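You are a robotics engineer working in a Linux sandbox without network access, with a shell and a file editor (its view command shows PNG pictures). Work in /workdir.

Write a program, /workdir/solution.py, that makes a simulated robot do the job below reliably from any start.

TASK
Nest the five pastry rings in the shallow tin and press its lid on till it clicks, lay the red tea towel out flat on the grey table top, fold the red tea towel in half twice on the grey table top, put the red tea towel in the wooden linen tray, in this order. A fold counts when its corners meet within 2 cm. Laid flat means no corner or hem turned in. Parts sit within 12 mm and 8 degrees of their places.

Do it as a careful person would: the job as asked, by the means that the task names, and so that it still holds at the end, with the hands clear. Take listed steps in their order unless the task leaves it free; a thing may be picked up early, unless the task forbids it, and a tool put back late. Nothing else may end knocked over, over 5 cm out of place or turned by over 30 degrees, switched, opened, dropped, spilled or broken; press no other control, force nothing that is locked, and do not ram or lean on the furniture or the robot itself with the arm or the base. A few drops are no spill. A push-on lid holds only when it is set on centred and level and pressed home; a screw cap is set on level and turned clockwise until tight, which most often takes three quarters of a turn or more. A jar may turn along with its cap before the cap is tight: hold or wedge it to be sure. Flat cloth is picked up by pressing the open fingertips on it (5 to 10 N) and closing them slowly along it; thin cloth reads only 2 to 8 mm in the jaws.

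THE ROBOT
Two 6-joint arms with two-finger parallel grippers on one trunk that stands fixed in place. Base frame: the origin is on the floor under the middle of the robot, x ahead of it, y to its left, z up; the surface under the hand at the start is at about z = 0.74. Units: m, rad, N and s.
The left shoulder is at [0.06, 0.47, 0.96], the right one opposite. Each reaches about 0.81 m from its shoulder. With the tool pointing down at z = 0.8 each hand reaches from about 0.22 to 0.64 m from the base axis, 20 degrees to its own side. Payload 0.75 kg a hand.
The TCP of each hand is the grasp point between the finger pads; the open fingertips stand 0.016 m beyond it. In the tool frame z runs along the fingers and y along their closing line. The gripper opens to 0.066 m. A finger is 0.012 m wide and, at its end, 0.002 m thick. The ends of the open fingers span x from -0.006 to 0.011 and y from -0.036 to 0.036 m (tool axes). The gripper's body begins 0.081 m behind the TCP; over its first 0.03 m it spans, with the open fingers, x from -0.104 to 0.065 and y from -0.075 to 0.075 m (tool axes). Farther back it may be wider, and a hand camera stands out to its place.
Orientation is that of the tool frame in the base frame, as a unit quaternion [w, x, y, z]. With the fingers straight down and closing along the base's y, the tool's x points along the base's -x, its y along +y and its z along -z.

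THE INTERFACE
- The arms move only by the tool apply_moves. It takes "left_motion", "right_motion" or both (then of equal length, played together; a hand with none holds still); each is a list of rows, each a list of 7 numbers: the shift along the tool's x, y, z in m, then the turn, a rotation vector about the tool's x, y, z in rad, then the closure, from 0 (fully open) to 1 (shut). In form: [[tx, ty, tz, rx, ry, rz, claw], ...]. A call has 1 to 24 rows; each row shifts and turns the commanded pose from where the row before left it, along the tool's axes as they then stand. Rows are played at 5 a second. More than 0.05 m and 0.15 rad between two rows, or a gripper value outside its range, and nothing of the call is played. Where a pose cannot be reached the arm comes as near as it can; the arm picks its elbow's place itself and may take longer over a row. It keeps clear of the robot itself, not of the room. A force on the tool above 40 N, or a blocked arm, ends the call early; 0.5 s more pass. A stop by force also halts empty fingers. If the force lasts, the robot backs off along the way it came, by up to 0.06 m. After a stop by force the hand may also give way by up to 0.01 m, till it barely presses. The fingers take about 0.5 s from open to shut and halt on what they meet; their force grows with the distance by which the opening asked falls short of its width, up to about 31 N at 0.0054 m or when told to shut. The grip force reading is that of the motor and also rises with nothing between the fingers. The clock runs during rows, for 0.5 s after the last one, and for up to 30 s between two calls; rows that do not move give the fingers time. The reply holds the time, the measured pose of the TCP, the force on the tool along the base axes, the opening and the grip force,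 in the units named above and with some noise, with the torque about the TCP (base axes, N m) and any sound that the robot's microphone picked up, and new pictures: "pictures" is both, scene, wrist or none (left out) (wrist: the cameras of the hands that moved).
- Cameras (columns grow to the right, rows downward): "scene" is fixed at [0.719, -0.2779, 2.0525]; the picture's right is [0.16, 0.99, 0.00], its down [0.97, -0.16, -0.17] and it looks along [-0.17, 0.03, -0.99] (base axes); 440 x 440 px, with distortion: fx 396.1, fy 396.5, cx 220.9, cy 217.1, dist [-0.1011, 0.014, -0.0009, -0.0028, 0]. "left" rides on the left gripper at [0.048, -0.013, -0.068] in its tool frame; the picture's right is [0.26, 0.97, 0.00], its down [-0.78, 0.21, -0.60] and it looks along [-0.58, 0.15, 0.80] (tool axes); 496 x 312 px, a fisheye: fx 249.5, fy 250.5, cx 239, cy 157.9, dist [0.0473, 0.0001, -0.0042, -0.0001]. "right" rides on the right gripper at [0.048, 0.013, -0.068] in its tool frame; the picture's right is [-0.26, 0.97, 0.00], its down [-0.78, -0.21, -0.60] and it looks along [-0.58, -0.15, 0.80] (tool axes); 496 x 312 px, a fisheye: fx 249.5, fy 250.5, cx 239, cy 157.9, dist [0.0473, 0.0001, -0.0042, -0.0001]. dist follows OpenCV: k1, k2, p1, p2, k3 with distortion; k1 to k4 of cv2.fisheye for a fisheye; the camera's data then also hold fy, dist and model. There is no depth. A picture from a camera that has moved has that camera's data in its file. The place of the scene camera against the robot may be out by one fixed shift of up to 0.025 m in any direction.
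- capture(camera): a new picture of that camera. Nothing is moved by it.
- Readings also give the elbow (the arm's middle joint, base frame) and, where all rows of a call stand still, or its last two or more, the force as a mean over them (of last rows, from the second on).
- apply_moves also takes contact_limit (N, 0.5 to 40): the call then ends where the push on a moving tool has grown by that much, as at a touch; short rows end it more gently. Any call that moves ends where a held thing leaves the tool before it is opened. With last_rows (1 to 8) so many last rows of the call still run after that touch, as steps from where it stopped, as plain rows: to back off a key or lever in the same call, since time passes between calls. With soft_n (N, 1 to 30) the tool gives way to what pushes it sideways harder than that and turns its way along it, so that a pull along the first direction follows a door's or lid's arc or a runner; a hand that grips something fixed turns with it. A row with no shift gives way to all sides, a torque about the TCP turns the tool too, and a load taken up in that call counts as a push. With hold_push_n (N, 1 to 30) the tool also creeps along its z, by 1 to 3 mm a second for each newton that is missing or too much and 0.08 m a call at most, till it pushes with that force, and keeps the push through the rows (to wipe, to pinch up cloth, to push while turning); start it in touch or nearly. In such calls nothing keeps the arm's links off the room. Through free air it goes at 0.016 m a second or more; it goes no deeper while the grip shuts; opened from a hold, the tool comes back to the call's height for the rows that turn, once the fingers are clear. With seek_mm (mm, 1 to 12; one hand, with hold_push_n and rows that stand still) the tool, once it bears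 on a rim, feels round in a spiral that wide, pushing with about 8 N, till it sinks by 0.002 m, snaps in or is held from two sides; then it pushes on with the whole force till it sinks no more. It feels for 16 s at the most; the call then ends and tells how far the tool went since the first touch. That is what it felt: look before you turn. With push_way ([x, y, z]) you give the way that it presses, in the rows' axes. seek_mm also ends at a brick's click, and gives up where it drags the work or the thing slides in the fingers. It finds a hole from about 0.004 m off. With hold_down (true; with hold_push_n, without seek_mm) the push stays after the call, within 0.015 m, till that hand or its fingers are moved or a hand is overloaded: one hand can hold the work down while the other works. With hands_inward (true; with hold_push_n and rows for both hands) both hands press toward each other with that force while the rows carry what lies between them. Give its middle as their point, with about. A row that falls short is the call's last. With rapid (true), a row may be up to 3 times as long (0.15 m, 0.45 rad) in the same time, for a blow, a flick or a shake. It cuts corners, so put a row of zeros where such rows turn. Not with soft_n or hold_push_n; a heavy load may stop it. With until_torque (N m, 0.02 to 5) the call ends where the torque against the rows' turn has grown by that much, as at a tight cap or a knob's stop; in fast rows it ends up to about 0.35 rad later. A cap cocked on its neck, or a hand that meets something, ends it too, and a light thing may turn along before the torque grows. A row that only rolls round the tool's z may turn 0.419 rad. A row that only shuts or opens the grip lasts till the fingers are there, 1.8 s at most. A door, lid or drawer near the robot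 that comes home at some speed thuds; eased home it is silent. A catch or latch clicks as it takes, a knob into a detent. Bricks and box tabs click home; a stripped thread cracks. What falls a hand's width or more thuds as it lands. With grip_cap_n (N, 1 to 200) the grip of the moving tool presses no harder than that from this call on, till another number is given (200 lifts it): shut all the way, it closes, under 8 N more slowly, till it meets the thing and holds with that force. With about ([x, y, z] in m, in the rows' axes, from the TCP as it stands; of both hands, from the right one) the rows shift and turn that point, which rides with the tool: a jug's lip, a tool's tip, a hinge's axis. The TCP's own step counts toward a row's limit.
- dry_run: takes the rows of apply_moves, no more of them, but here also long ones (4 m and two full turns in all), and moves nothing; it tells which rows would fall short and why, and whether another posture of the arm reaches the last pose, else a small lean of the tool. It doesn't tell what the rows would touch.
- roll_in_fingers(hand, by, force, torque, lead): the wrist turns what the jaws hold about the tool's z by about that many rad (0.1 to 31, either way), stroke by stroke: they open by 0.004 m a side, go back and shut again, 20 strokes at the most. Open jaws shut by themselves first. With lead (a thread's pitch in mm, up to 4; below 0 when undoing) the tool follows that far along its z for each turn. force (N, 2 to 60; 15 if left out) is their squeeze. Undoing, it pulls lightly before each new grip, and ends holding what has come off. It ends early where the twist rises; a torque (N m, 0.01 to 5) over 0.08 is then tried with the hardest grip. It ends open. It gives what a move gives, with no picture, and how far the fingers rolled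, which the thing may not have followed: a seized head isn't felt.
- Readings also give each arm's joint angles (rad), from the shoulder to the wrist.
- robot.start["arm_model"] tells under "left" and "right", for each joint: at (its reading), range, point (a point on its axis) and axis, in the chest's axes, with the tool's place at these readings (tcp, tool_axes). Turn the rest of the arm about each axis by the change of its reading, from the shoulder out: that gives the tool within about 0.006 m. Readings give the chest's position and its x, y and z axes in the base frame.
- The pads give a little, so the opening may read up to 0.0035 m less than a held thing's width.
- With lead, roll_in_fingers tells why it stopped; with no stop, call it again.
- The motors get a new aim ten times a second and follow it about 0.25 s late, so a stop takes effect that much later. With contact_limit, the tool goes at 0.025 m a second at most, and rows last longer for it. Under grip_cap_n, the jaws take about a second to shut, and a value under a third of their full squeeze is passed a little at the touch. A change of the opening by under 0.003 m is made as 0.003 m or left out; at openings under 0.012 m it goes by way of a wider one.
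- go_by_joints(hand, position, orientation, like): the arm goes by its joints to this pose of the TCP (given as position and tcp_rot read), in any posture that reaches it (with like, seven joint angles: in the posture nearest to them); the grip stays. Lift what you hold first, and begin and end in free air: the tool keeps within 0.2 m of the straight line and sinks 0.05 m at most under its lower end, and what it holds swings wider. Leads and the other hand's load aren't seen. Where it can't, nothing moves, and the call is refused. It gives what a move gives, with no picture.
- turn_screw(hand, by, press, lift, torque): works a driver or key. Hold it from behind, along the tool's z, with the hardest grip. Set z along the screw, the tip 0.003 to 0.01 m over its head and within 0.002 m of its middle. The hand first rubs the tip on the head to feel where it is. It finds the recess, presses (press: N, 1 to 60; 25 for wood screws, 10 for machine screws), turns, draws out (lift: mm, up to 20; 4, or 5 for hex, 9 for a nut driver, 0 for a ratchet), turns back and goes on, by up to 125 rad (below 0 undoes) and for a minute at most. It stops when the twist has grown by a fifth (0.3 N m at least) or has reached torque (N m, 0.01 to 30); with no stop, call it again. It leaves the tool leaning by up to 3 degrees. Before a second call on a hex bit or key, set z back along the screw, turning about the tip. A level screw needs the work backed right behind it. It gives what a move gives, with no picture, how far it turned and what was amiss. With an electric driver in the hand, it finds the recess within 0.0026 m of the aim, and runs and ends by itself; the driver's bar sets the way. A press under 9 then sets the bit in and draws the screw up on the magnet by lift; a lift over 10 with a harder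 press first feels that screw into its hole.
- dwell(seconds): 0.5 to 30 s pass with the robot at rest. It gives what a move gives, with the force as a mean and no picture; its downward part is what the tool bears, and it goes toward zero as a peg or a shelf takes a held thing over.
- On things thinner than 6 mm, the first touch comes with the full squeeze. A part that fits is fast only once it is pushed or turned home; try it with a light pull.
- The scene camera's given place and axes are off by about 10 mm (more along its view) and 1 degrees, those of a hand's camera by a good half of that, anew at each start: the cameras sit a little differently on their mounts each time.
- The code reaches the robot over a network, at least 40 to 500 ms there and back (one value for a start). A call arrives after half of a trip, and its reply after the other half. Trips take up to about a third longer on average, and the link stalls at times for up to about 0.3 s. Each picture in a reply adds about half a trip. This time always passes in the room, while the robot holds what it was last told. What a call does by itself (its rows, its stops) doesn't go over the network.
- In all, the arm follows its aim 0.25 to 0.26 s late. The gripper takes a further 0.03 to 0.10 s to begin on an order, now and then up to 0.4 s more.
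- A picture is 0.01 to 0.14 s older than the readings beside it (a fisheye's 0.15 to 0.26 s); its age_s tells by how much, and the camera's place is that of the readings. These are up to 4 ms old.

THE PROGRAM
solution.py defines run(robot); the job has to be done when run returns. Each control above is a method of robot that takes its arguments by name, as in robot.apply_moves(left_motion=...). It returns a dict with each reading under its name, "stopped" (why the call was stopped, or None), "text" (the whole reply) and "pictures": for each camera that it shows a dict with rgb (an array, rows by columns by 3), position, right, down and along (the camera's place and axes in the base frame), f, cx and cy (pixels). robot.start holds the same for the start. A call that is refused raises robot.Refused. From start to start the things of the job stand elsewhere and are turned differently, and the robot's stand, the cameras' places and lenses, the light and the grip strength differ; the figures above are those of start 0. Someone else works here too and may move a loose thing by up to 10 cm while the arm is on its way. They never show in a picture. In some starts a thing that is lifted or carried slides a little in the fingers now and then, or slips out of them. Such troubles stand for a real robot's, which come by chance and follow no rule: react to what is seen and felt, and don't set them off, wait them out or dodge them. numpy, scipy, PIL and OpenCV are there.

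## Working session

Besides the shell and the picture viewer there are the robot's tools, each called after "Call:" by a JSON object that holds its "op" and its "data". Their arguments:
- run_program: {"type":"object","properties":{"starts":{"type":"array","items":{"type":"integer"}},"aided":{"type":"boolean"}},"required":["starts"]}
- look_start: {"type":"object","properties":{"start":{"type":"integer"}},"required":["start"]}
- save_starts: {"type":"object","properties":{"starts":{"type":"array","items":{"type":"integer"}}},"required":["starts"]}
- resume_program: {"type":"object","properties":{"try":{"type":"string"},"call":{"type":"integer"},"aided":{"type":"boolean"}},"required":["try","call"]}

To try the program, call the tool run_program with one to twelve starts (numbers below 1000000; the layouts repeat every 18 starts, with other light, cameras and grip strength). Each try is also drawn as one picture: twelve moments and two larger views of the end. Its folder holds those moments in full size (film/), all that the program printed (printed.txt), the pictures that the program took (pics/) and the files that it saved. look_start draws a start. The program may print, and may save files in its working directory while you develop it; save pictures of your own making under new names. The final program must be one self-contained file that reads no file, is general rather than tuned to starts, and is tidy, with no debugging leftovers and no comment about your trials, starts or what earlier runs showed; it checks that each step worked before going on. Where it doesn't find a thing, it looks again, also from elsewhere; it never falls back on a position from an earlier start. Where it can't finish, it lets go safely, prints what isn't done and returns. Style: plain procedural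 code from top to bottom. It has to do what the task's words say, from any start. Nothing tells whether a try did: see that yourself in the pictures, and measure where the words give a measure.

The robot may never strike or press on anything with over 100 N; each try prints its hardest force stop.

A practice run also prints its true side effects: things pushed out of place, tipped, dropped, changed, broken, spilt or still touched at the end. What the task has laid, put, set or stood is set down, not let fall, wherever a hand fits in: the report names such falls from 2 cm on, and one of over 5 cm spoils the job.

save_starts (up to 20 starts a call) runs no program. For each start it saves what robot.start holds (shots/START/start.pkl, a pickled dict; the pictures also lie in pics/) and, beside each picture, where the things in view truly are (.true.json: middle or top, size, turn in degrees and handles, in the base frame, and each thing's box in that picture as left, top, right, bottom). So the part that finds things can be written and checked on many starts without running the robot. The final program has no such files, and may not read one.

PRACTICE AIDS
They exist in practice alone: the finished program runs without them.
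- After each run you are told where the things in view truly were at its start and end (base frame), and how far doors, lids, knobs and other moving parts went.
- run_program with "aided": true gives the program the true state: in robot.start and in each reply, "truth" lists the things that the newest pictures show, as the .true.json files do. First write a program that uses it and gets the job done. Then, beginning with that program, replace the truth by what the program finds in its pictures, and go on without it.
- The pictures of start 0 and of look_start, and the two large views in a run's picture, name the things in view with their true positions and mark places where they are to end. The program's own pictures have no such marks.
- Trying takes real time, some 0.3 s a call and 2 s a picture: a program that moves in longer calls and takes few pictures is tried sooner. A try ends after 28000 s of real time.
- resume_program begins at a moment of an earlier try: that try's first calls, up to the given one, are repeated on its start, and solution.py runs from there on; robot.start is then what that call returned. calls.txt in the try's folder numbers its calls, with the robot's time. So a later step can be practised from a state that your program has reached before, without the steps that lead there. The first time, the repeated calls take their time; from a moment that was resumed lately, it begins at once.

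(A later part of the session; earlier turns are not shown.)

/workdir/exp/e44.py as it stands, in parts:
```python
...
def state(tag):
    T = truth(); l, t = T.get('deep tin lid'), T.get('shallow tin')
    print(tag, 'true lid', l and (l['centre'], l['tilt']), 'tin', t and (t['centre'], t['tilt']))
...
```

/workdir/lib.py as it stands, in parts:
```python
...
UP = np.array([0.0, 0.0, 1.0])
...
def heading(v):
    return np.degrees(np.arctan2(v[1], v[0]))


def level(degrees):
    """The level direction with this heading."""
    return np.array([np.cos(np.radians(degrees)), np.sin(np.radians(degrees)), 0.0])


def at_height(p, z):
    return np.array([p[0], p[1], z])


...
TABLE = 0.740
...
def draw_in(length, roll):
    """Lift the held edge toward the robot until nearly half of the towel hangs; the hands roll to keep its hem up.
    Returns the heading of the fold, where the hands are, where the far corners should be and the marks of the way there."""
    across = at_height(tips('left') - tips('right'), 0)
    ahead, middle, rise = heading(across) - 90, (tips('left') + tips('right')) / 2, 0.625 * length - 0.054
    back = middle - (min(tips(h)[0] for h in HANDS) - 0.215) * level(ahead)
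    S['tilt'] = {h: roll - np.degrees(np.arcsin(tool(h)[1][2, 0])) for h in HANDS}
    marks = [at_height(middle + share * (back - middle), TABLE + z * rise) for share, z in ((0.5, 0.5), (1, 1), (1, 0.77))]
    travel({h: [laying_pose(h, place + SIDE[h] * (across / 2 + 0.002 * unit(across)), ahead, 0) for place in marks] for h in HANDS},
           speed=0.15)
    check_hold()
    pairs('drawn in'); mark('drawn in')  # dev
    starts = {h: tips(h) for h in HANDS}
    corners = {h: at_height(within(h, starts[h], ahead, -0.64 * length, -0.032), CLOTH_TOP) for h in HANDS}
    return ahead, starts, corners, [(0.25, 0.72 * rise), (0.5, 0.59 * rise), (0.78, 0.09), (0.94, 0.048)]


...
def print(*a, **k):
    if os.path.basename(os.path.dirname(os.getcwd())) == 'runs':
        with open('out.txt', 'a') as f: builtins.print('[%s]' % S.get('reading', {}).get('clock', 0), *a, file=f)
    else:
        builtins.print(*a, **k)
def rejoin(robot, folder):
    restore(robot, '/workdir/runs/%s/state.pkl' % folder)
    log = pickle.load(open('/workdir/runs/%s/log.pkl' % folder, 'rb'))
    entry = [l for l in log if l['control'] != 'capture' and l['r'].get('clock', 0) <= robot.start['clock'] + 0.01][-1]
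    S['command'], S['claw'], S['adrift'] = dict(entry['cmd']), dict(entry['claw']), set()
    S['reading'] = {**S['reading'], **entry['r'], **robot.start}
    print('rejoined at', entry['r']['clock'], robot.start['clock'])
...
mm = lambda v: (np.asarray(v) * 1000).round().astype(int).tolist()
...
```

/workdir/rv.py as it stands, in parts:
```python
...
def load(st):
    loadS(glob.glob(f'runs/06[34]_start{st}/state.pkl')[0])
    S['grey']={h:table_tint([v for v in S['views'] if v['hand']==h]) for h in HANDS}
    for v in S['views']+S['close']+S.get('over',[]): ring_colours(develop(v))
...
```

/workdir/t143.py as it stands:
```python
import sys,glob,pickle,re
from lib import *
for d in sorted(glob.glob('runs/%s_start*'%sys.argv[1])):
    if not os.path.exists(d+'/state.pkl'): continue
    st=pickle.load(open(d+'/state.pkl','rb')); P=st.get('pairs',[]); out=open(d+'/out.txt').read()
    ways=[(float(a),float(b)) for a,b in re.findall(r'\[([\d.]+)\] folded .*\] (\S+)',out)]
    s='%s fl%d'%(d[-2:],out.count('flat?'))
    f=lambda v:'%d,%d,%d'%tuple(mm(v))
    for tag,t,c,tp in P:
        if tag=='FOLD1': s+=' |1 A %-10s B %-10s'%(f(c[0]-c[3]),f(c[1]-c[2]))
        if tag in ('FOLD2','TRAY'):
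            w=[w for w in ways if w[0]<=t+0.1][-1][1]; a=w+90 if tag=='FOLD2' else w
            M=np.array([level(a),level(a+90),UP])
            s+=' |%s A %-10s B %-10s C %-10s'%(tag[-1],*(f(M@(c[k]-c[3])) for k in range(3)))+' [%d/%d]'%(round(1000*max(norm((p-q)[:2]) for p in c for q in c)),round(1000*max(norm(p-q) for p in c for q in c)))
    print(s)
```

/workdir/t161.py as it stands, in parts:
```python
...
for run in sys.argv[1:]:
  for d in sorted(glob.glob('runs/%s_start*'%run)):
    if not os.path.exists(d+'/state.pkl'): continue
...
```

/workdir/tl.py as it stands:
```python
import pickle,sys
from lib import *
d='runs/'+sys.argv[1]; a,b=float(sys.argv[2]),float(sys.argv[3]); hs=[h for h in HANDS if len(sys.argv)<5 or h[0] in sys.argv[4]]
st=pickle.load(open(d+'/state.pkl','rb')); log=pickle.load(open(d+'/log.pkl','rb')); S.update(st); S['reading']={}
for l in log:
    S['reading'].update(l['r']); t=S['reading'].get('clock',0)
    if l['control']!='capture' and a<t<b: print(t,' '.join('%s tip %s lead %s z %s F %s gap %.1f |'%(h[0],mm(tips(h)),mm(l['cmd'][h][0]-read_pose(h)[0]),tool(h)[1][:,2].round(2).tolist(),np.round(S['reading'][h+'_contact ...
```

Call:
{"op": "run_program", "data": {"starts": [61,62,63,64,65,66,67,69,70,71,72,38], "aided": true}}

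```text
start 61: the program ran to its end; ended at 424 s after 226 calls; force stops 1, the hardest at 52 N; side effects: linen tray was pushed out of place; picture: runs/128_start61/film.png
truly, at the start (base frame, m): shallow tin middle [0.401, 0.094, 0.759], turned -3.0 degrees; purple pastry ring middle [0.465, 0.269, 0.767], turned 14.0 degrees; blue pastry ring middle [0.29, 0.167, 0.767], turned -96.0 degrees; green pastry ring middle [0.25, 0.262, 0.767], turned -18.0 degrees; yellow pastry ring middle [0.323, 0.269, 0.767], turned -131.0 degrees; red pastry ring middle [0.487, 0.156, 0.767], turned 73.0 degrees; deep tin lid middle [0.595, 0.187, 0.775], turned 37.0 degrees; red tea towel middle [0.437, -0.121, 0.757], its own corners [[0.315, -0.047, 0.77], [0.35, -0.241, 0.741], [0.578, -0.209, 0.755], [0.561, -0.054, 0.741]], 25% lying open; grey table top top [0.598, -0.123, 0.74], turned -90.0 degrees; linen tray top [0.422, -0.475, 0.746], turned -81.0 degrees; pastry board middle [0.378, 0.187, 0.746], turned -90.0 degrees; wooden linen tray middle [0.422, -0.475, 0.757], turned -81.0 degrees
truly, at the end (base frame, m): shallow tin middle [0.401, 0.094, 0.759], turned -3.0 degrees; purple pastry ring middle [0.465, 0.269, 0.767], turned 14.0 degrees; blue pastry ring middle [0.29, 0.167, 0.767], turned -96.0 degrees; green pastry ring middle [0.25, 0.262, 0.767], turned -18.0 degrees; yellow pastry ring middle [0.323, 0.269, 0.767], turned -131.0 degrees; red pastry ring middle [0.487, 0.156, 0.767], turned 73.0 degrees; deep tin lid middle [0.595, 0.187, 0.775], turned 37.0 degrees; red tea towel middle [0.437, -0.086, 0.745], its own corners [[0.555, -0.013, 0.743], [0.565, -0.005, 0.741], [0.553, -0.092, 0.748], [0.547, -0.013, 0.741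]], 25% lying open; grey table top top [0.598, -0.123, 0.74], turned -90.0 degrees; linen tray top [0.431, -0.546, 0.746], turned -84.0 degrees; pastry board middle [0.378, 0.187, 0.746], turned -90.0 degrees; wooden coaster middle [0.614, 0.172, 0.744], turned -68.0 degrees; blue washing tub middle [0.632, 0.391, 0.772], turned -90.0 degrees

start 62: the program ran to its end; ended at 535 s after 264 calls; force stops 0; side effects: none; picture: runs/128_start62/film.png
truly, at the start (base frame, m): shallow tin middle [0.366, 0.179, 0.759], turned -88.0 degrees; purple pastry ring middle [0.493, 0.307, 0.767], turned 92.0 degrees; blue pastry ring middle [0.278, 0.152, 0.767], turned 23.0 degrees; green pastry ring middle [0.437, 0.336, 0.762], turned 56.0 degrees; yellow pastry ring middle [0.27, 0.272, 0.767], turned -86.0 degrees; red pastry ring middle [0.499, 0.171, 0.767], turned -44.0 degrees; deep tin lid middle [0.632, 0.175, 0.773], turned -2.0 degrees; red tea towel middle [0.437, -0.071, 0.757], its own corners [[0.315, 0.003, 0.77], [0.35, -0.191, 0.741], [0.578, -0.159, 0.755], [0.561, -0.004, 0.741]], 25% lying open; grey table top top [0.598, -0.073, 0.74], turned -90.0 degrees; linen tray top [0.421, -0.427, 0.746], turned -108.0 degrees; pastry board middle [0.364, 0.224, 0.746], turned -88.0 degrees; wooden coaster middle [0.572, 0.179, 0.744], turned -100.0 degrees; wooden linen tray middle [0.421, -0.427, 0.757], turned -108.0 degrees; blue washing tub middle [0.64, 0.438, 0.772], turned -89.0 degrees
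truly, at the end (base frame, m): shallow tin middle [0.366, 0.179, 0.759], turned -88.0 degrees; purple pastry ring middle [0.493, 0.307, 0.767], turned 92.0 degrees; blue pastry ring middle [0.278, 0.152, 0.767], turned 23.0 degrees; green pastry ring middle [0.437, 0.336, 0.762], turned 56.0 degrees; yellow pastry ring middle [0.27, 0.272, 0.767], turned -86.0 degrees; red pastry ring middle [0.499, 0.171, 0.767], turned -44.0 degrees; deep tin lid middle [0.632, 0.175, 0.773], turned -2.0 degrees; red tea towel middle [0.412, -0.417, 0.752], its own corners [[0.541, -0.353, 0.754], [0.536, -0.372, 0.75], [0.542, -0.362, 0.752], [0.545, -0.353, 0.747]], 27% lying open; grey table top top [0.598, -0.073, 0.74], turned -90.0 degrees; linen tray top [0.422, -0.426, 0.746], turned -101.0 degrees; pastry board middle [0.364, 0.224, 0.746], turned -88.0 degrees; wooden linen tray middle [0.422, -0.426, 0.757], turned -101.0 degrees; wooden coaster middle [0.572, 0.179, 0.744], turned -100.0 degrees

start 63: the program ran to its end; ended at 455 s after 272 calls; force stops 0; side effects: none; picture: runs/128_start63/film.png
truly, at the start (base frame, m): shallow tin middle [0.371, 0.085, 0.757], turned -116.0 degrees; purple pastry ring middle [0.408, 0.191, 0.767], turned 13.0 degrees; blue pastry ring middle [0.28, 0.094, 0.767], turned -166.0 degrees; green pastry ring middle [0.308, 0.259, 0.767], turned -14.0 degrees; yellow pastry ring middle [0.332, 0.179, 0.767], turned -163.0 degrees; red pastry ring middle [0.502, 0.132, 0.767], turned 20.0 degrees; deep tin lid middle [0.632, 0.151, 0.772], turned -173.0 degrees; red tea towel middle [0.437, -0.121, 0.757], its own corners [[0.315, -0.047, 0.77], [0.35, -0.241, 0.741], [0.578, -0.209, 0.755],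 [0.561, -0.054, 0.741]], 25% lying open; grey table top top [0.598, -0.123, 0.74], turned -90.0 degrees; linen tray top [0.411, -0.522, 0.746], turned -81.0 degrees; pastry board middle [0.378, 0.187, 0.746], turned -90.0 degrees
truly, at the end (base frame, m): shallow tin middle [0.371, 0.085, 0.757], turned -116.0 degrees; purple pastry ring middle [0.408, 0.191, 0.767], turned 13.0 degrees; blue pastry ring middle [0.28, 0.094, 0.767], turned -166.0 degrees; yellow pastry ring middle [0.332, 0.179, 0.767], turned -163.0 degrees; red pastry ring middle [0.502, 0.132, 0.767], turned 20.0 degrees; deep tin lid middle [0.632, 0.151, 0.772], turned -173.0 degrees; red tea towel middle [0.406, -0.512, 0.75], its own corners [[0.517, -0.412, 0.75], [0.521, -0.41, 0.752], [0.505, -0.427, 0.757], [0.52, -0.42, 0.747]], 27% lying open; grey table top top [0.598, -0.123, 0.74], turned -90.0 degrees; linen tray top [0.412, -0.519, 0.746], turned -82.0 degrees; pastry board middle [0.378, 0.187, 0.746], turned -90.0 degrees; wooden linen tray middle [0.412, -0.519, 0.757], turned -82.0 degrees; blue washing tub middle [0.586, 0.382, 0.772], turned -91.0 degrees; wooden coaster middle [0.62, 0.2, 0.744], turned -119.0 degrees

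start 64: the program ran to its end; ended at 428 s after 249 calls; force stops 0; side effects: none; picture: runs/128_start64/film.png
truly, at the start (base frame, m): shallow tin middle [0.297, 0.083, 0.757], turned -64.0 degrees; purple pastry ring middle [0.306, 0.219, 0.767], turned -155.0 degrees; blue pastry ring middle [0.301, 0.168, 0.767], turned -133.0 degrees; green pastry ring middle [0.281, 0.278, 0.767], turned -109.0 degrees; yellow pastry ring middle [0.389, 0.269, 0.767], turned 112.0 degrees; red pastry ring middle [0.476, 0.136, 0.767], turned -92.0 degrees; deep tin lid middle [0.636, 0.139, 0.773], turned -176.0 degrees; red tea towel middle [0.437, -0.121, 0.757], its own corners [[0.315, -0.048, 0.77], [0.35, -0.241, 0.741], [0.578, -0.209, 0.755], [0.561, -0.054, 0.741]], 25% lying open; grey table top top [0.598, -0.123, 0.74], turned -90.0 degrees; linen tray top [0.455, -0.428, 0.746], turned -114.0 degrees; pastry board middle [0.382, 0.183, 0.746], turned -92.0 degrees; wooden coaster middle [0.61, 0.193, 0.744], turned -71.0 degrees
truly, at the end (base frame, m): shallow tin middle [0.297, 0.083, 0.757], turned -64.0 degrees; purple pastry ring middle [0.306, 0.219, 0.767], turned -155.0 degrees; blue pastry ring middle [0.301, 0.168, 0.767], turned -133.0 degrees; green pastry ring middle [0.281, 0.278, 0.767], turned -109.0 degrees; yellow pastry ring middle [0.389, 0.269, 0.767], turned 112.0 degrees; red pastry ring middle [0.476, 0.136, 0.767], turned -92.0 degrees; deep tin lid middle [0.636, 0.139, 0.773], turned -176.0 degrees; red tea towel middle [0.435, -0.416, 0.751], its own corners [[0.555, -0.336, 0.751], [0.564, -0.334, 0.753], [0.557, -0.347, 0.755], [0.557, -0.34, 0.747]], 27% lying open; grey table top top [0.598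, -0.123, 0.74], turned -90.0 degrees; linen tray top [0.447, -0.422, 0.746], turned -97.0 degrees; pastry board middle [0.382, 0.183, 0.746], turned -92.0 degrees; wooden linen tray middle [0.447, -0.422, 0.757], turned -97.0 degrees; wooden coaster middle [0.61, 0.193, 0.744], turned -71.0 degrees; blue washing tub middle [0.645, 0.383, 0.772], turned -92.0 degrees

start 65: the program ran to its end; ended at 466 s after 272 calls; force stops 0; side effects: none; picture: runs/128_start65/film.png
truly, at the start (base frame, m): shallow tin middle [0.332, 0.1, 0.759], turned 13.0 degrees; purple pastry ring middle [0.261, 0.174, 0.767], turned -63.0 degrees; blue pastry ring middle [0.249, 0.092, 0.767], turned -169.0 degrees; green pastry ring middle [0.375, 0.183, 0.767], turned -49.0 degrees; yellow pastry ring middle [0.377, 0.275, 0.762], turned -71.0 degrees; red pastry ring middle [0.484, 0.217, 0.767], turned 163.0 degrees; deep tin lid middle [0.629, 0.218, 0.771], turned -122.0 degrees; red tea towel middle [0.437, -0.121, 0.757], its own corners [[0.315, -0.047, 0.77], [0.35, -0.241, 0.741], [0.578, -0.209, 0.755], [0.561, -0.054, 0.741]], 25% lying open; grey table top top [0.598, -0.123, 0.74], turned -90.0 degrees; linen tray top [0.441, -0.479, 0.746], turned -88.0 degrees; pastry board middle [0.363, 0.165, 0.746], turned -92.0 degrees; wooden coaster middle [0.583, 0.167, 0.744], turned -92.0 degrees
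truly, at the end (base frame, m): shallow tin middle [0.332, 0.1, 0.759], turned 13.0 degrees; purple pastry ring middle [0.261, 0.174, 0.767], turned -63.0 degrees; blue pastry ring middle [0.249, 0.092, 0.767], turned -169.0 degrees; green pastry ring middle [0.375, 0.183, 0.767], turned -49.0 degrees; yellow pastry ring middle [0.377, 0.275, 0.762], turned -71.0 degrees; red pastry ring middle [0.484, 0.217, 0.767], turned 163.0 degrees; deep tin lid middle [0.629, 0.218, 0.771], turned -122.0 degrees; red tea towel middle [0.431, -0.477, 0.751], its own corners [[0.537, -0.378, 0.747], [0.545, -0.376, 0.75], [0.539, -0.389, 0.751], [0.54, -0.388, 0.747]], 27% lying open; grey table top top [0.598, -0.123, 0.74], turned -90.0 degrees; linen tray top [0.444, -0.476, 0.746], turned -90.0 degrees; pastry board middle [0.363, 0.165, 0.746], turned -92.0 degrees; wooden linen tray middle [0.444, -0.476, 0.757], turned -90.0 degrees; wooden coaster middle [0.583, 0.167, 0.744], turned -92.0 degrees; blue washing tub middle [0.651, 0.38, 0.772], turned -91.0 degrees

start 66: the program ran to its end; ended at 556 s after 303 calls; force stops 0; side effects: none; picture: runs/128_start66/film.png
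truly, at the start (base frame, m): shallow tin middle [0.381, 0.109, 0.759], turned 143.0 degrees; purple pastry ring middle [0.295, 0.259, 0.767], turned -95.0 degrees; blue pastry ring middle [0.294, 0.105, 0.767], turned 61.0 degrees; green pastry ring middle [0.239, 0.279, 0.763], turned -2.0 degrees; yellow pastry ring middle [0.378, 0.242, 0.767], turned 103.0 degrees; red pastry ring middle [0.262, 0.198, 0.767], turned 162.0 degrees; deep tin lid middle [0.567, 0.167, 0.775], turned -17.0 degrees; red tea towel middle [0.437, -0.121, 0.757], its own corners [[0.315, -0.047, 0.77], [0.35, -0.241, 0.741], [0.578, -0.209, 0.755], [0.561, -0.054, 0.741]], 25% lying open; grey table top top [0.598, -0.123, 0.74], turned -90.0 degrees; linen tray top [0.424, -0.471, 0.746], turned -84.0 degrees; pastry board middle [0.357, 0.174, 0.746], turned -94.0 degrees; wooden linen tray middle [0.424, -0.471, 0.757], turned -84.0 degrees
truly, at the end (base frame, m): shallow tin middle [0.381, 0.109, 0.759], turned 143.0 degrees; purple pastry ring middle [0.295, 0.259, 0.767], turned -95.0 degrees; blue pastry ring middle [0.294, 0.105, 0.767], turned 61.0 degrees; green pastry ring middle [0.239, 0.279, 0.763], turned -2.0 degrees; yellow pastry ring middle [0.378, 0.242, 0.767], turned 103.0 degrees; red pastry ring middle [0.262, 0.198, 0.767], turned 162.0 degrees; deep tin lid middle [0.567, 0.167, 0.775], turned -17.0 degrees; red tea towel middle [0.425, -0.453, 0.751], its own corners [[0.535, -0.372, 0.751], [0.501, -0.357, 0.759], [0.535, -0.373, 0.766], [0.545, -0.372, 0.747]], 26% lying open; grey table top top [0.598, -0.123, 0.74], turned -90.0 degrees; linen tray top [0.427, -0.472, 0.746], turned -88.0 degrees; pastry board middle [0.357, 0.174, 0.746], turned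 -94.0 degrees; wooden linen tray middle [0.427, -0.472, 0.757], turned -88.0 degrees; wooden coaster middle [0.59, 0.167, 0.744], turned -114.0 degrees; blue washing tub middle [0.605, 0.388, 0.772], turned -92.0 degrees

start 67: the program ran to its end; ended at 458 s after 266 calls; force stops 0; side effects: none; picture: runs/128_start67/film.png
truly, at the start (base frame, m): shallow tin middle [0.378, 0.142, 0.759], turned -90.0 degrees; purple pastry ring middle [0.451, 0.268, 0.767], turned 160.0 degrees; blue pastry ring middle [0.286, 0.187, 0.767], turned -111.0 degrees; green pastry ring middle [0.247, 0.089, 0.762], turned 102.0 degrees; yellow pastry ring middle [0.368, 0.223, 0.767], turned 149.0 degrees; red pastry ring middle [0.498, 0.116, 0.767], turned -30.0 degrees; deep tin lid middle [0.548, 0.223, 0.771], turned 54.0 degrees; red tea towel middle [0.437, -0.121, 0.757], its own corners [[0.315, -0.047, 0.77], [0.35, -0.241, 0.741], [0.578, -0.209, 0.755], [0.561, -0.054, 0.741]], 25% lying open; grey table top top [0.598, -0.123, 0.74], turned -90.0 degrees; linen tray top [0.452, -0.434, 0.746], turned -78.0 degrees; pastry board middle [0.378, 0.187, 0.746], turned -90.0 degrees; wooden linen tray middle [0.452, -0.434, 0.757], turned -78.0 degrees; wooden coaster middle [0.588, 0.167, 0.744], turned -90.0 degrees
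truly, at the end (base frame, m): shallow tin middle [0.378, 0.146, 0.759], turned -91.0 degrees; purple pastry ring middle [0.454, 0.27, 0.767], turned 159.0 degrees; blue pastry ring middle [0.287, 0.192, 0.767], turned -112.0 degrees; green pastry ring middle [0.21, 0.089, 0.76], turned 165.0 degrees; yellow pastry ring middle [0.37, 0.226, 0.767], turned 148.0 degrees; red pastry ring middle [0.522, 0.13, 0.766], turned -12.0 degrees; deep tin lid middle [0.548, 0.223, 0.771], turned 54.0 degrees; red tea towel middle [0.457, -0.427, 0.751], its own corners [[0.572, -0.338, 0.75], [0.572, -0.339, 0.758], [0.576, -0.355, 0.753], [0.578, -0.339, 0.747]], 26% lying open; grey table top top [0.598, -0.123, 0.74], turned -90.0 degrees; linen tray top [0.457, -0.432, 0.746], turned -84.0 degrees; pastry board middle [0.379, 0.191, 0.746], turned -91.0 degrees; wooden linen tray middle [0.457, -0.432, 0.757], turned -84.0 degrees; wooden coaster middle [0.588, 0.167, 0.744], turned -90.0 degrees; blue washing tub middle [0.63, 0.388, 0.772], turned -91.0 degrees

start 69: the program ran to its end; ended at 465 s after 250 calls; force stops 0; side effects: none; picture: runs/128_start69/film.png
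truly, at the start (base frame, m): shallow tin middle [0.456, 0.101, 0.759], turned 179.0 degrees; purple pastry ring middle [0.363, 0.207, 0.767], turned -46.0 degrees; blue pastry ring middle [0.27, 0.276, 0.767], turned -2.0 degrees; green pastry ring middle [0.26, 0.215, 0.767], turned 21.0 degrees; yellow pastry ring middle [0.406, 0.296, 0.763], turned -48.0 degrees; red pastry ring middle [0.496, 0.221, 0.767], turned -50.0 degrees; deep tin lid middle [0.637, 0.16, 0.772], turned -2.0 degrees; red tea towel middle [0.437, -0.121, 0.757], its own corners [[0.315, -0.047, 0.77], [0.35, -0.241, 0.741], [0.578, -0.209, 0.755], [0.561, -0.054, 0.741]], 25% lying open; grey table top top [0.598, -0.123, 0.74], turned -90.0 degrees; linen tray top [0.446, -0.436, 0.746], turned -113.0 degrees; wooden linen tray middle [0.446, -0.436, 0.757], turned -113.0 degrees
truly, at the end (base frame, m): shallow tin middle [0.456, 0.101, 0.759], turned 179.0 degrees; purple pastry ring middle [0.363, 0.207, 0.767], turned -46.0 degrees; blue pastry ring middle [0.27, 0.276, 0.767], turned -2.0 degrees; green pastry ring middle [0.26, 0.215, 0.767], turned 21.0 degrees; yellow pastry ring middle [0.406, 0.296, 0.763], turned -48.0 degrees; red pastry ring middle [0.496, 0.221, 0.767], turned -50.0 degrees; deep tin lid middle [0.637, 0.16, 0.772], turned -2.0 degrees; red tea towel middle [0.438, -0.459, 0.752], its own corners [[0.566, -0.411, 0.748], [0.584, -0.404, 0.747], [0.582, -0.418, 0.749], [0.562, -0.407, 0.747]], 26% lying open; grey table top top [0.598, -0.123, 0.74], turned -90.0 degrees; linen tray top [0.446, -0.433, 0.746], turned -100.0 degrees; pastry board middle [0.378, 0.187, 0.746], turned -90.0 degrees; wooden linen tray middle [0.446, -0.433, 0.757],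 turned -100.0 degrees; wooden coaster middle [0.608, 0.219, 0.744], turned -109.0 degrees; blue washing tub middle [0.633, 0.384, 0.772], turned -91.0 degrees

start 70: the program ran to its end; ended at 462 s after 267 calls; force stops 0; side effects: none; picture: runs/128_start70/film.png
truly, at the start (base frame, m): shallow tin middle [0.333, 0.114, 0.759], turned -31.0 degrees; purple pastry ring middle [0.502, 0.229, 0.767], turned 110.0 degrees; blue pastry ring middle [0.247, 0.171, 0.767], turned 131.0 degrees; green pastry ring middle [0.288, 0.285, 0.762], turned -79.0 degrees; yellow pastry ring middle [0.371, 0.253, 0.767], turned -59.0 degrees; red pastry ring middle [0.43, 0.143, 0.767], turned 97.0 degrees; deep tin lid middle [0.596, 0.162, 0.774], turned 77.0 degrees; red tea towel middle [0.437, -0.121, 0.757], its own corners [[0.315, -0.047, 0.77], [0.35, -0.241, 0.741], [0.578, -0.209, 0.755], [0.561, -0.054, 0.741]], 25% lying open; grey table top top [0.598, -0.123, 0.74], turned -90.0 degrees; linen tray top [0.458, -0.398, 0.746], turned -73.0 degrees; pastry board middle [0.368, 0.168, 0.746], turned -95.0 degrees; wooden coaster middle [0.635, 0.17, 0.744], turned -125.0 degrees; wooden linen tray middle [0.458, -0.398, 0.757], turned -73.0 degrees
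truly, at the end (base frame, m): shallow tin middle [0.333, 0.114, 0.759], turned -31.0 degrees; purple pastry ring middle [0.502, 0.229, 0.767], turned 110.0 degrees; blue pastry ring middle [0.247, 0.171, 0.767], turned 131.0 degrees; green pastry ring middle [0.288, 0.285, 0.762], turned -79.0 degrees; yellow pastry ring middle [0.371, 0.253, 0.767], turned -59.0 degrees; red pastry ring middle [0.43, 0.143, 0.767], turned 97.0 degrees; deep tin lid middle [0.596, 0.162, 0.774], turned 77.0 degrees; red tea towel middle [0.463, -0.411, 0.751], its own corners [[0.566, -0.313, 0.749], [0.568, -0.305, 0.751], [0.568, -0.323, 0.754], [0.572, -0.311, 0.747]], 26% lying open; grey table top top [0.598, -0.123, 0.74], turned -90.0 degrees; linen tray top [0.474, -0.404, 0.746], turned -88.0 degrees; pastry board middle [0.368, 0.168, 0.746], turned -95.0 degrees; wooden linen tray middle [0.474, -0.404, 0.757], turned -88.0 degrees; wooden coaster middle [0.635, 0.17, 0.744], turned -125.0 degrees; blue washing tub middle [0.636, 0.382, 0.772], turned -94.0 degrees

start 71: the program ran to its end; ended at 564 s after 254 calls; force stops 0; side effects: linen tray was pushed out of place; picture: runs/128_start71/film.png
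truly, at the start (base frame, m): shallow tin middle [0.351, 0.115, 0.759], turned -113.0 degrees; purple pastry ring middle [0.408, 0.264, 0.767], turned 93.0 degrees; blue pastry ring middle [0.311, 0.223, 0.767], turned -107.0 degrees; green pastry ring middle [0.323, 0.294, 0.763], turned 176.0 degrees; yellow pastry ring middle [0.264, 0.131, 0.767], turned 3.0 degrees; red pastry ring middle [0.47, 0.163, 0.767], turned -60.0 degrees; deep tin lid middle [0.577, 0.113, 0.772], turned -107.0 degrees; red tea towel middle [0.437, -0.121, 0.757], its own corners [[0.315, -0.047, 0.77], [0.35, -0.241, 0.741], [0.578, -0.209, 0.755], [0.561, -0.054, 0.741]], 25% lying open; grey table top top [0.598, -0.123, 0.74], turned -90.0 degrees; linen tray top [0.403, -0.376, 0.746], turned -85.0 degrees; pastry board middle [0.378, 0.187, 0.746], turned -90.0 degrees; wooden linen tray middle [0.403, -0.376, 0.757], turned -85.0 degrees
truly, at the end (base frame, m): shallow tin middle [0.351, 0.115, 0.759], turned -113.0 degrees; purple pastry ring middle [0.408, 0.264, 0.767], turned 93.0 degrees; blue pastry ring middle [0.311, 0.223, 0.767], turned -107.0 degrees; green pastry ring middle [0.323, 0.294, 0.763], turned 176.0 degrees; yellow pastry ring middle [0.264, 0.131, 0.767], turned 3.0 degrees; red pastry ring middle [0.47, 0.163, 0.767], turned -60.0 degrees; deep tin lid middle [0.577, 0.113, 0.772], turned -107.0 degrees; red tea towel middle [0.426, -0.067, 0.745], its own corners [[0.539, 0.02, 0.745], [0.542, 0.022, 0.747], [0.537, 0.023, 0.748], [0.546, 0.014, 0.741]], 26% lying open; grey table top top [0.598, -0.123, 0.74], turned -90.0 degrees; linen tray top [0.414, -0.498, 0.746], turned -87.0 degrees; pastry board middle [0.378, 0.187, 0.746], turned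 -90.0 degrees; wooden coaster middle [0.607, 0.166, 0.744], turned -96.0 degrees; wooden linen tray middle [0.414, -0.498, 0.757], turned -87.0 degrees; blue washing tub middle [0.647, 0.385, 0.772], turned -90.0 degrees; icing leaflet middle [0.887, -0.353, 0.873], turned -90.0 degrees; candle leaflet middle [0.887, 0.107, 0.873], turned -90.0 degrees

start 72: the program ran to its end; ended at 562 s after 258 calls; force stops 0; side effects: linen tray was pushed out of place; gingham is still touched; picture: runs/128_start72/film.png
truly, at the start (base frame, m): shallow tin middle [0.339, 0.064, 0.759], turned 12.0 degrees; purple pastry ring middle [0.43, 0.159, 0.767], turned 83.0 degrees; blue pastry ring middle [0.223, 0.054, 0.767], turned -85.0 degrees; green pastry ring middle [0.226, 0.109, 0.767], turned 100.0 degrees; yellow pastry ring middle [0.298, 0.187, 0.767], turned 65.0 degrees; red pastry ring middle [0.439, 0.094, 0.767], turned 114.0 degrees; deep tin lid middle [0.594, 0.084, 0.772], turned 84.0 degrees; red tea towel middle [0.387, -0.171, 0.757], its own corners [[0.265, -0.097, 0.77], [0.3, -0.291, 0.741], [0.528, -0.259, 0.755], [0.511, -0.104, 0.741]], 25% lying open; grey table top top [0.548, -0.173, 0.74], turned -90.0 degrees; linen tray top [0.399, -0.49, 0.746], turned -100.0 degrees; pastry board middle [0.311, 0.111, 0.746], turned -85.0 degrees; wooden coaster middle [0.548, 0.128, 0.744], turned -83.0 degrees; wooden linen tray middle [0.399, -0.49, 0.757], turned -100.0 degrees; blue washing tub middle [0.536, 0.331, 0.772], turned -89.0 degrees
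truly, at the end (base frame, m): shallow tin middle [0.339, 0.064, 0.759], turned 12.0 degrees; purple pastry ring middle [0.43, 0.159, 0.767], turned 83.0 degrees; blue pastry ring middle [0.223, 0.054, 0.767], turned -85.0 degrees; green pastry ring middle [0.226, 0.109, 0.767], turned 100.0 degrees; yellow pastry ring middle [0.298, 0.187, 0.767], turned 65.0 degrees; red pastry ring middle [0.439, 0.094, 0.767], turned 114.0 degrees; deep tin lid middle [0.594, 0.084, 0.772], turned 84.0 degrees; red tea towel middle [0.387, -0.25, 0.746], its own corners [[0.27, -0.052, 0.741], [0.297, -0.359, 0.754], [0.538, -0.439, 0.771], [0.615, -0.179, 0.741]], 58% lying open; grey table top top [0.548, -0.173, 0.74], turned -90.0 degrees; linen tray top [0.392, -0.587, 0.746], turned -95.0 degrees; pastry board middle [0.311, 0.111, 0.746], turned -85.0 degrees; wooden linen tray middle [0.392, -0.587, 0.757], turned -95.0 degrees; wooden coaster middle [0.548, 0.128, 0.744], turned -83.0 degrees

start 38: the program ran to its end; ended at 485 s after 279 calls; force stops 0; side effects: none; picture: runs/128_start38/film.png
truly, at the start (base frame, m): shallow tin middle [0.259, 0.143, 0.759], turned 101.0 degrees; purple pastry ring middle [0.431, 0.162, 0.767], turned -24.0 degrees; blue pastry ring middle [0.413, 0.212, 0.767], turned 146.0 degrees; green pastry ring middle [0.266, 0.226, 0.767], turned 68.0 degrees; yellow pastry ring middle [0.345, 0.186, 0.767], turned -91.0 degrees; red pastry ring middle [0.366, 0.052, 0.767], turned 147.0 degrees; deep tin lid middle [0.546, 0.066, 0.773], turned -76.0 degrees; red tea towel middle [0.387, -0.171, 0.757], its own corners [[0.265, -0.097, 0.77], [0.3, -0.291, 0.741], [0.528, -0.259, 0.755], [0.511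, -0.104, 0.741]], 25% lying open; grey table top top [0.548, -0.173, 0.74], turned -90.0 degrees; linen tray top [0.385, -0.451, 0.746], turned -92.0 degrees; pastry board middle [0.339, 0.131, 0.746], turned -91.0 degrees; wooden coaster middle [0.554, 0.122, 0.744], turned -100.0 degrees; wooden linen tray middle [0.385, -0.451, 0.757], turned -92.0 degrees; blue washing tub middle [0.568, 0.342, 0.772], turned -90.0 degrees
truly, at the end (base frame, m): shallow tin middle [0.259, 0.143, 0.759], turned 101.0 degrees; purple pastry ring middle [0.431, 0.162, 0.767], turned -24.0 degrees; blue pastry ring middle [0.413, 0.212, 0.767], turned 146.0 degrees; green pastry ring middle [0.266, 0.226, 0.767], turned 68.0 degrees; yellow pastry ring middle [0.345, 0.186, 0.767], turned -91.0 degrees; red pastry ring middle [0.369, 0.052, 0.767], turned 149.0 degrees; deep tin lid middle [0.546, 0.066, 0.773], turned -76.0 degrees; red tea towel middle [0.392, -0.443, 0.753], its own corners [[0.514, -0.367, 0.75], [0.524, -0.373, 0.751], [0.506, -0.384, 0.759], [0.518, -0.367, 0.747]], 25% lying open; grey table top top [0.548, -0.173, 0.74], turned -90.0 degrees; linen tray top [0.385, -0.447, 0.746], turned -92.0 degrees; pastry board middle [0.339, 0.131, 0.746], turned -91.0 degrees; wooden linen tray middle [0.385, -0.447, 0.757], turned -92.0 degrees; blue washing tub middle [0.568, 0.342, 0.772], turned -90.0 degrees; wooden coaster middle [0.554, 0.122, 0.744], turned -100.0 degrees
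```

```bash
cd /workdir; python3 t143.py 128; awk 'NR%5==0' mem.log | head -12; for s in 61 71 72; do echo "== $s"; grep -vE 'STACK|A-D|MARK' runs/128_start$s/out.txt | cut -c1-210 | tail -22; done
```

```text
38 fl1 |1 A -14,2,17   B -9,13,13   |2 A 11,5,3     B 7,-4,6     C 1,15,12    [20/21] |Y A 0,4,3      B -6,-6,4    C -16,13,12  [21/24]
61 fl1 |1 A 5,-4,1     B 0,20,12    |2 A 0,-7,1     B -1,-18,3   C 5,10,33    [29/42]
62 fl1 |1 A -8,4,10    B -15,23,11  |2 A 6,5,5      B -8,5,4     C 5,6,7      [14/14] |Y A -1,4,7     B -20,5,3    C -9,1,5     [21/21]
63 fl1 |1 A -8,2,13    B -14,34,24  |2 A 8,2,0      B 11,-4,2    C 6,14,12    [18/21] |Y A 8,3,3      B 10,-2,5    C -6,15,10   [23/24]
64 fl1 |1 A -8,2,13    B -7,33,21   |2 A 7,0,2      B 8,-9,3     C 8,4,6      [13/13] |Y A 4,3,4      B 7,-6,6     C -7,-1,8    [15/15]
65 fl1 |1 A -11,2,14   B -7,25,17   |2 A 8,4,3      B 13,-5,8    C 14,12,6    [19/20] |Y A 10,3,0     B 12,-5,3    C -1,1,4     [14/14]
66 fl1 |1 A -18,0,16   B -24,15,10  |2 A 7,11,3     B 31,34,0    C 26,14,6    [46/46] |Y A -1,10,4    B 10,45,12   C -2,10,19   [46/48]
67 fl1 |1 A -15,0,14   B -13,21,11  |2 A 7,9,5      B 2,7,10     C 3,13,11    [13/17] |Y A 2,6,3      B 1,6,11     C -15,5,6    [17/18]
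69 fl1 |1 A -5,-6,19   B -5,13,12   |2 A 3,-3,1     B 15,-12,3   C 14,-5,4    [19/19] |Y A -3,-5,1    B 9,-20,0    C -5,-22,2   [23/23]
70 fl1 |1 A -9,-1,13   B -16,25,19  |2 A 6,5,5      B 15,0,8     C 11,14,8    [18/20] |Y A -1,6,2     B 7,3,4      C -11,6,7    [18/18]
71 fl2 |1 A -13,2,14   B -9,13,12   |2 A 6,7,4      B 8,3,7      C 9,8,7      [12/14]
72 fl5
18:16:44 2251 1732 211/6.3 210/11.0 205/6.5  1.80
18:19:14 2279 1705 212/3.0 212/3.4 206/2.7  0.40
18:21:45 2268 1716 213/2.3 213/2.6 207/2.7  0.26
18:24:15 2295 1689 214/1.9 214/2.3 208/1.8  0.26
18:26:45 2157 1827 216/2.0 215/2.3 209/2.1  0.66
18:29:15 1200 2784 216/2.1 210/1.9 210/1.8  0.27
== 61
[260.2] corners fold 2 {'left': ([0.2294, -0.0226, 0.748], -36, 0.96), 'right': ([0.2913, -0.2642, 0.743], 55, 0.92)}
[274.4] corners fold 2 {'left': ([0.2369, -0.0194, 0.748], -36, 0.96), 'right': ([0.2906, -0.2627, 0.743], 53, 0.92)}
[299.5] scraped [2, 2] [('left', 0.0024, 32.6), ('right', 0.0024, 33.1)]
[305.8] far corner 2 [489, -235, 746] from guess [6, -14, 0] upper [4, -1, 0]
[321.6] pin off [-1, 0, 8]
[353.3] tray (array([ 0.445, -0.537,  0.775]), np.float64(7.5))
[362.6] a move fell short: stopped in row 6 (right hand): the force on the tool passed its limit at 52 N (the readings are from after the stop); the commanded pose is now the measured one
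[384.3] folded 444 -78 [0.178 0.28 ] 90.0
[389.7] backing off right -9.3
[404.1] folded 444 -78 [0.1771 0.2813] 90.78482460975647
[409.5] backing off right -8.2
[423.8] folded 444 -78 [0.1772 0.2813] 90.77422016859055
[423.8] Error ers)))
    ~~~~~~~~^^^^^^^^^^^^^^^^^^^^^^^^^^^^^^^^^^^^
  File "solution.py", line 2093, in put_away
    middle, inward, size = turn_folded(middle, ahead, np.array([0.41, S['lane'] + 0.05, CLOTH_TOP]), yaw + 90, 0.095)
                           ~~~~~~~~~~~^^^^^^^^^^^^^^^^^^^^^^^^^^^^^^^^^^^^^^^^^^^^^^^^^^^^^^^^^^^^^^^^^^^^^^^^^^^^^^^
  File "solution.py", line 2036, in turn_folded
    raise Trouble('the folded towel could not be turned')
<run_path>.Trouble: the folded towel could not be turned

[423.8] saved state at call 193 clock 423.8
== 71
[349.2] pin off [0, 1, 3]
[380.0] backing off right -8.5
[389.4] backing off left -7.199999999999999
[415.2] folded 436 -89 [0.2653 0.3672] -78.77110958099365
[420.4] corners fold 2 {'left': ([0.2319, 0.0059, 0.748], -34, 0.97), 'right': ([0.2841, -0.2436, 0.743], 55, 0.96)}
[430.5] backing off left -8.2
[438.8] corners fold 2 {'left': ([0.2364, 0.0075, 0.748], -32, 0.97), 'right': ([0.2814, -0.2402, 0.743], 54, 0.89)}
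[464.7] scraped [2, 2] [('left', 0.0026, 28.0), ('right', 0.0026, 28.4)]
[472.4] far corner 2 [492, -210, 746] from guess [23, 2, 0] upper [5, 8, 0]
[491.9] pin off [0, 1, 7]
[531.3] tray (array([ 0.406, -0.498,  0.775]), np.float64(1.5))
[563.5] Error lse {h: claw for h in goals}, **options)
  File "solution.py", line 251, in travel
    reply = play(paths, {h: [c] * count for h, c in (claws or {}).items()}, **options)
  File "solution.py", line 195, in play
    reply = call('apply_moves', **motions, **options)
  File "solution.py", line 2183, in call
    if S['reading']['clock'] > S.get('limit', 1e9): raise RuntimeError('time limit')
                                                    ^^^^^^^^^^^^^^^^^^^^^^^^^^^^^^^^
RuntimeError: time limit

[563.5] saved state at call 221 clock 563.5
== 72
[425.6] flat near 0.215 towel [[0.211, -0.066, 0.744], [0.359, -0.358, 0.743], [0.659, -0.412, 0.744], [0.684, -0.06, 0.741]] open 0.83 top 0.771
[425.6] flat? [[0.197, -0.064], [0.306, -0.384], [0.661, -0.413], [0.69, -0.061]] sides [0.339 0.356 0.353 0.493] tucked [np.True_, np.False_, np.False_, np.False_] area 0.84 scores [0.7  0.9  0.95 0.95]
[431.0] corners flatten {'left': ([0.192, -0.0696, 0.743], -16, 0.73), 'right': ([0.3086, -0.3827, 0.743], 44, 0.92)}
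[442.3] corners flatten {'left': ([0.2253, -0.0557, 0.743], -32, 0.93), 'right': ([0.3092, -0.3824, 0.743], 44, 0.91)}
[466.2] scraped [1, 3] [('left', 0.0022, 28.0), ('right', 0.0029, 28.0)]
[486.6] backing off right -8.600000000000001
[497.0] backing off left -8.5
[520.0] flat near 0.215 towel [[0.22, -0.024, 0.741], [0.255, -0.367, 0.749], [0.532, -0.442, 0.774], [0.615, -0.179, 0.741]] open 0.68 top 0.774
[520.0] flat? [[0.214, -0.026], [0.211, -0.367], [0.542, -0.463], [0.62, -0.18]] sides [0.34  0.345 0.294 0.435] tucked [np.False_, np.True_, np.False_, np.True_] area 0.67 scores [0.87 0.86 0.61 0.94]
[525.1] corners flatten {'left': ([0.2153, -0.026, 0.743], -38, 0.89), 'right': ([0.2181, -0.3709, 0.743], 29, 0.83)}
[533.4] backing off left -9.399999999999999
[541.0] corners flatten {'left': ([0.2458, -0.0246, 0.743], -42, 0.91), 'right': ([0.2528, -0.3739, 0.743], 31, 0.82)}
[561.5] Error th[-2], path[-1]] for h, path in paths.items()}, {h: [1, 1] for h in poses})
    ~~~~^^^^^^^^^^^^^^^^^^^^^^^^^^^^^^^^^^^^^^^^^^^^^^^^^^^^^^^^^^^^^^^^^^^^^^^^^^^^^^^^^^^^
  File "solution.py", line 195, in play
    reply = call('apply_moves', **motions, **options)
  File "solution.py", line 2183, in call
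    if S['reading']['clock'] > S.get('limit', 1e9): raise RuntimeError('time limit')
                                                    ^^^^^^^^^^^^^^^^^^^^^^^^^^^^^^^^
RuntimeError: time limit

[561.5] saved state at call 242 clock 561.5
```

```bash
cd /workdir && cat > t162.py <<'EOF'
import sys,glob,pickle,re,os
from lib import *
for run in sys.argv[1:]:
  for d in sorted(glob.glob('runs/%s_start*'%run),key=lambda d:(int(d[-2:])%2,d)):
    if not os.path.exists(d+'/state.pkl'): continue
    st=pickle.load(open(d+'/state.pkl','rb')); P=st.get('pairs',[])
    t2=[i for i,p in enumerate(P) if p[0]=='FOLD2']
    if not t2: continue
    i2=t2[0]; i0=[i for i,p in enumerate(P[:i2]) if p[0]=='over'][-1]
    di=[p for p in P[:i2] if p[0]=='drawn in'][-1]
    a=heading(di[3]['left']-di[3]['right'])-90
    M=np.array([level(a),level(a+90),UP]); f=lambda v,n=3:','.join(map(str,mm(M@v)[:n]))
    o=at_height(P[i0][3]['right'],TABLE)
    print(d[5:].replace('_start','/'))
    for name,g in (('tip',lambda p:p[3]['right']),('D',lambda p:p[2][3]),('C',lambda p:p[2][2]),('B',lambda p:p[2][1])):
        print('   %-3s'%name,' '.join('%s %-11s'%(p[0][:2] if name=='tip' else '  ',f(g(p)-o)) for p in P[i0:i2+1] if p[0]!='down'or not int(d[-2:])%2))
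EOF
python3 t162.py 128; python3 tl.py 128_start61 352 366 r
```

```text
128/38
   tip ov 0,0,18      le 0,-1,19     le 0,-1,19     do 1,0,8       op 8,-9,10     ea 14,-12,18   co 37,-35,17   FO 39,-36,71  
   D      15,-35,1       15,-36,1       16,-36,1       16,-40,1       11,-38,1       11,-41,1       12,-41,1       11,-42,1   
   C      -10,0,26       -10,-1,26      -10,-1,27      -9,1,15        -8,-6,29       9,-22,22       14,-26,9       12,-27,13  
   B      -25,-8,48      -26,-9,48      -26,-9,49      -24,-9,37      5,-23,32       6,-34,25       19,-46,7       18,-46,7   
128/62
   tip ov 0,0,16      le 2,-5,16     le 3,-5,17     do 4,-4,9      op 11,-11,10   ea 20,-18,20   co 39,-38,16   FO 40,-38,66  
   D      22,-28,1       24,-32,1       24,-32,1       23,-33,1       18,-31,1       20,-33,1       20,-33,1       18,-33,1   
   C      -11,5,40       -8,0,41        -8,0,42        -7,1,33        18,-17,16      24,-25,12      24,-25,12      24,-27,8   
   B      -13,-4,37      -11,-9,38      -11,-9,39      -10,-8,30      10,-23,9       12,-27,6       12,-27,6       10,-27,5   
128/64
   tip ov 0,0,16      le 0,0,16      le 0,0,16      do -2,1,9      op 9,-4,10     ea 11,-9,16    co 33,-34,17   FO 34,-34,65  
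   D      19,-30,1       19,-30,1       18,-29,1       14,-24,1       10,-20,1       10,-24,1       10,-24,1       9,-24,1    
   C      0,11,37        0,11,37        0,11,37        -2,12,29       16,-1,18       12,-13,27      17,-19,11      16,-20,7   
   B      -16,-17,41     -16,-17,41     -16,-17,41     -16,-12,39     15,-26,17      16,-32,7       16,-32,6       16,-33,4   
128/66
   tip ov 0,0,17      le 3,-8,18     le 3,-8,18     do 2,-5,6      op 6,-9,7      ea 13,-19,17   co 38,-42,15   FO 38,-41,65  
   D      16,-48,1       16,-55,1       17,-56,1       13,-53,1       7,-49,1        10,-59,1       10,-59,1       8,-58,1    
   C      -9,-5,44       -5,-13,44      -5,-13,45      -8,-9,33       -10,1,29       22,-30,32      37,-46,15      35,-46,7   
   B      -9,-8,40       -6,-16,40      -6,-16,41      -8,-12,29      3,-5,29        33,-24,15      36,-27,1       40,-25,1   
128/70
   tip ov 0,0,17      le 1,-2,17     le 1,-2,18     do 0,-6,5      op 8,-10,6     ea 17,-19,15   co 36,-41,13   FO 36,-40,66  
   D      10,-43,1       13,-44,1       13,-44,1       9,-52,1        4,-46,1        7,-53,1        7,-53,1        7,-52,1    
   C      -14,-8,41      -13,-10,41     -13,-10,41     -16,-15,28     7,-24,22       15,-35,16      17,-36,10      18,-38,9   
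   B      -16,-11,48     -15,-14,49     -14,-14,49     -18,-19,35     4,-34,35       20,-52,15      21,-52,14      22,-52,9   
128/61
   tip ov 0,0,16      pi 0,-1,8      le 0,-2,8      le 0,-2,8      op 10,-14,11   ea 14,-14,16   co 38,-36,16   FO 39,-36,72  
   D      29,-30,1       26,-35,1       27,-35,1       27,-35,1       24,-38,1       26,-40,1       46,-50,1       44,-53,1   
   C      -14,-6,38      -12,-3,29      -11,-4,29      -11,-4,29      7,-1,41        21,-8,42       41,-35,42      49,-43,34  
   B      -16,-15,23     -14,-14,17     -13,-16,17     -13,-16,17     7,-30,24       17,-31,20      39,-53,23      43,-71,4   
128/63
   tip ov 0,0,21      pi -2,-6,5     le -2,-8,5     le -2,-8,4     op 7,-20,6     ea 15,-23,15   co 33,-43,10   FO 33,-42,62  
   D      11,-39,1       -1,-42,1       -1,-44,1       -1,-44,1       -4,-47,1       -3,-50,1       -3,-50,1       -3,-50,1   
   C      -10,-8,41      -12,-14,23     -12,-16,23     -12,-16,23     -2,-28,16      7,-33,14       8,-34,12       4,-36,13   
   B      -18,-16,52     -23,-20,35     -22,-21,35     -22,-21,34     6,-46,16       7,-51,12       8,-52,10       7,-54,3    
128/65
   tip ov 0,0,16      pi 1,0,10      le 1,0,10      le 1,0,10      op 10,-15,9    ea 15,-13,20   co 36,-38,18   FO 34,-38,67  
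   D      7,-31,1        4,-32,1        4,-33,1        4,-33,1        6,-39,1        6,-39,1        6,-39,1        5,-39,1    
   C      -15,0,41       -14,1,34       -14,1,34       -13,0,34       16,-19,25      19,-24,17      21,-26,13      19,-27,7   
   B      -29,-12,41     -29,-11,34     -29,-11,34     -29,-11,34     3,-32,33       18,-44,13      18,-44,13      18,-45,9   
128/67
   tip ov 0,0,18      pi -2,-2,5     le -2,-2,5     le -2,-2,5     op 8,-10,7     ea 12,-12,15   co 35,-34,14   FO 37,-35,66  
   D      30,-32,1       24,-37,1       23,-37,1       23,-38,1       21,-36,1       22,-37,1       22,-37,1       21,-39,1   
   C      -2,1,32        -4,-1,19       -4,-1,19       -4,-1,19       13,-18,24      24,-22,14      26,-25,8       24,-27,12  
   B      -7,1,46        -8,-1,33       -8,-2,33       -8,-2,33       17,-27,16      21,-30,14      25,-32,7       23,-32,11  
128/69
   tip ov 0,0,18      pi 1,-1,10     le 1,-2,9      le 1,-2,9      op 10,-13,9    ea 16,-11,21   co 34,-39,15   FO 34,-37,67  
   D      16,-18,1       10,-18,1       10,-20,1       10,-20,1       11,-24,1       13,-26,1       13,-26,1       13,-25,1   
   C      -6,5,42        -6,4,34        -6,4,34        -6,3,34        19,-19,29      24,-29,19      26,-31,9       26,-30,5   
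   B      -16,-8,47      -16,-9,40      -15,-11,39     -15,-11,39     16,-28,24      27,-38,4       27,-38,4       27,-37,4   
128/71
   tip ov 0,0,17      pi 1,0,7       le 1,0,7       le 2,0,7       op 13,-8,8     ea 12,-12,12   co 40,-32,17   FO 41,-33,69  
   D      23,-32,1       22,-37,1       22,-37,1       22,-37,1       22,-36,1       21,-37,1       21,-38,1       20,-38,1   
   C      -3,1,39        -3,1,30        -3,0,30        -2,0,30        24,-19,25      26,-24,14      30,-26,12      28,-30,8   
   B      -7,-9,36       -6,-8,26       -6,-8,26       -6,-9,26       24,-26,20      28,-32,14      28,-32,12      27,-35,8   
353.3 r tip [314, -343, 973] lead [-2, 1, 2] z [-0.41, -0.08, -0.91] F [9, 3, 0] gap 65.6 |  
358.1 r tip [331, -216, 782] lead [-4, 0, -4] z [0.01, -0.0, -1.0] F [2, 1, 3] gap 0.0 |  
359.9 r tip [329, -215, 742] lead [-4, 0, -4] z [0.01, -0.01, -1.0] F [1, 0, 3] gap 0.0 |  
360.9 r tip [329, -215, 742] lead [-8, -2, -8] z [0.01, -0.0, -1.0] F [2, 0, 14] gap 0.0 |  
362.6 r tip [333, -215, 742] lead [62, -15, -6] z [-0.04, -0.02, -1.0] F [-15, -4, 21] gap 0.0 | stopped in row 6 (right hand): the force on the tool passed  
364.8 r tip [388, -227, 743] lead [12, -2, -1] z [0.01, -0.0, -1.0] F [-9, -3, 5] gap 0.0 |  
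```

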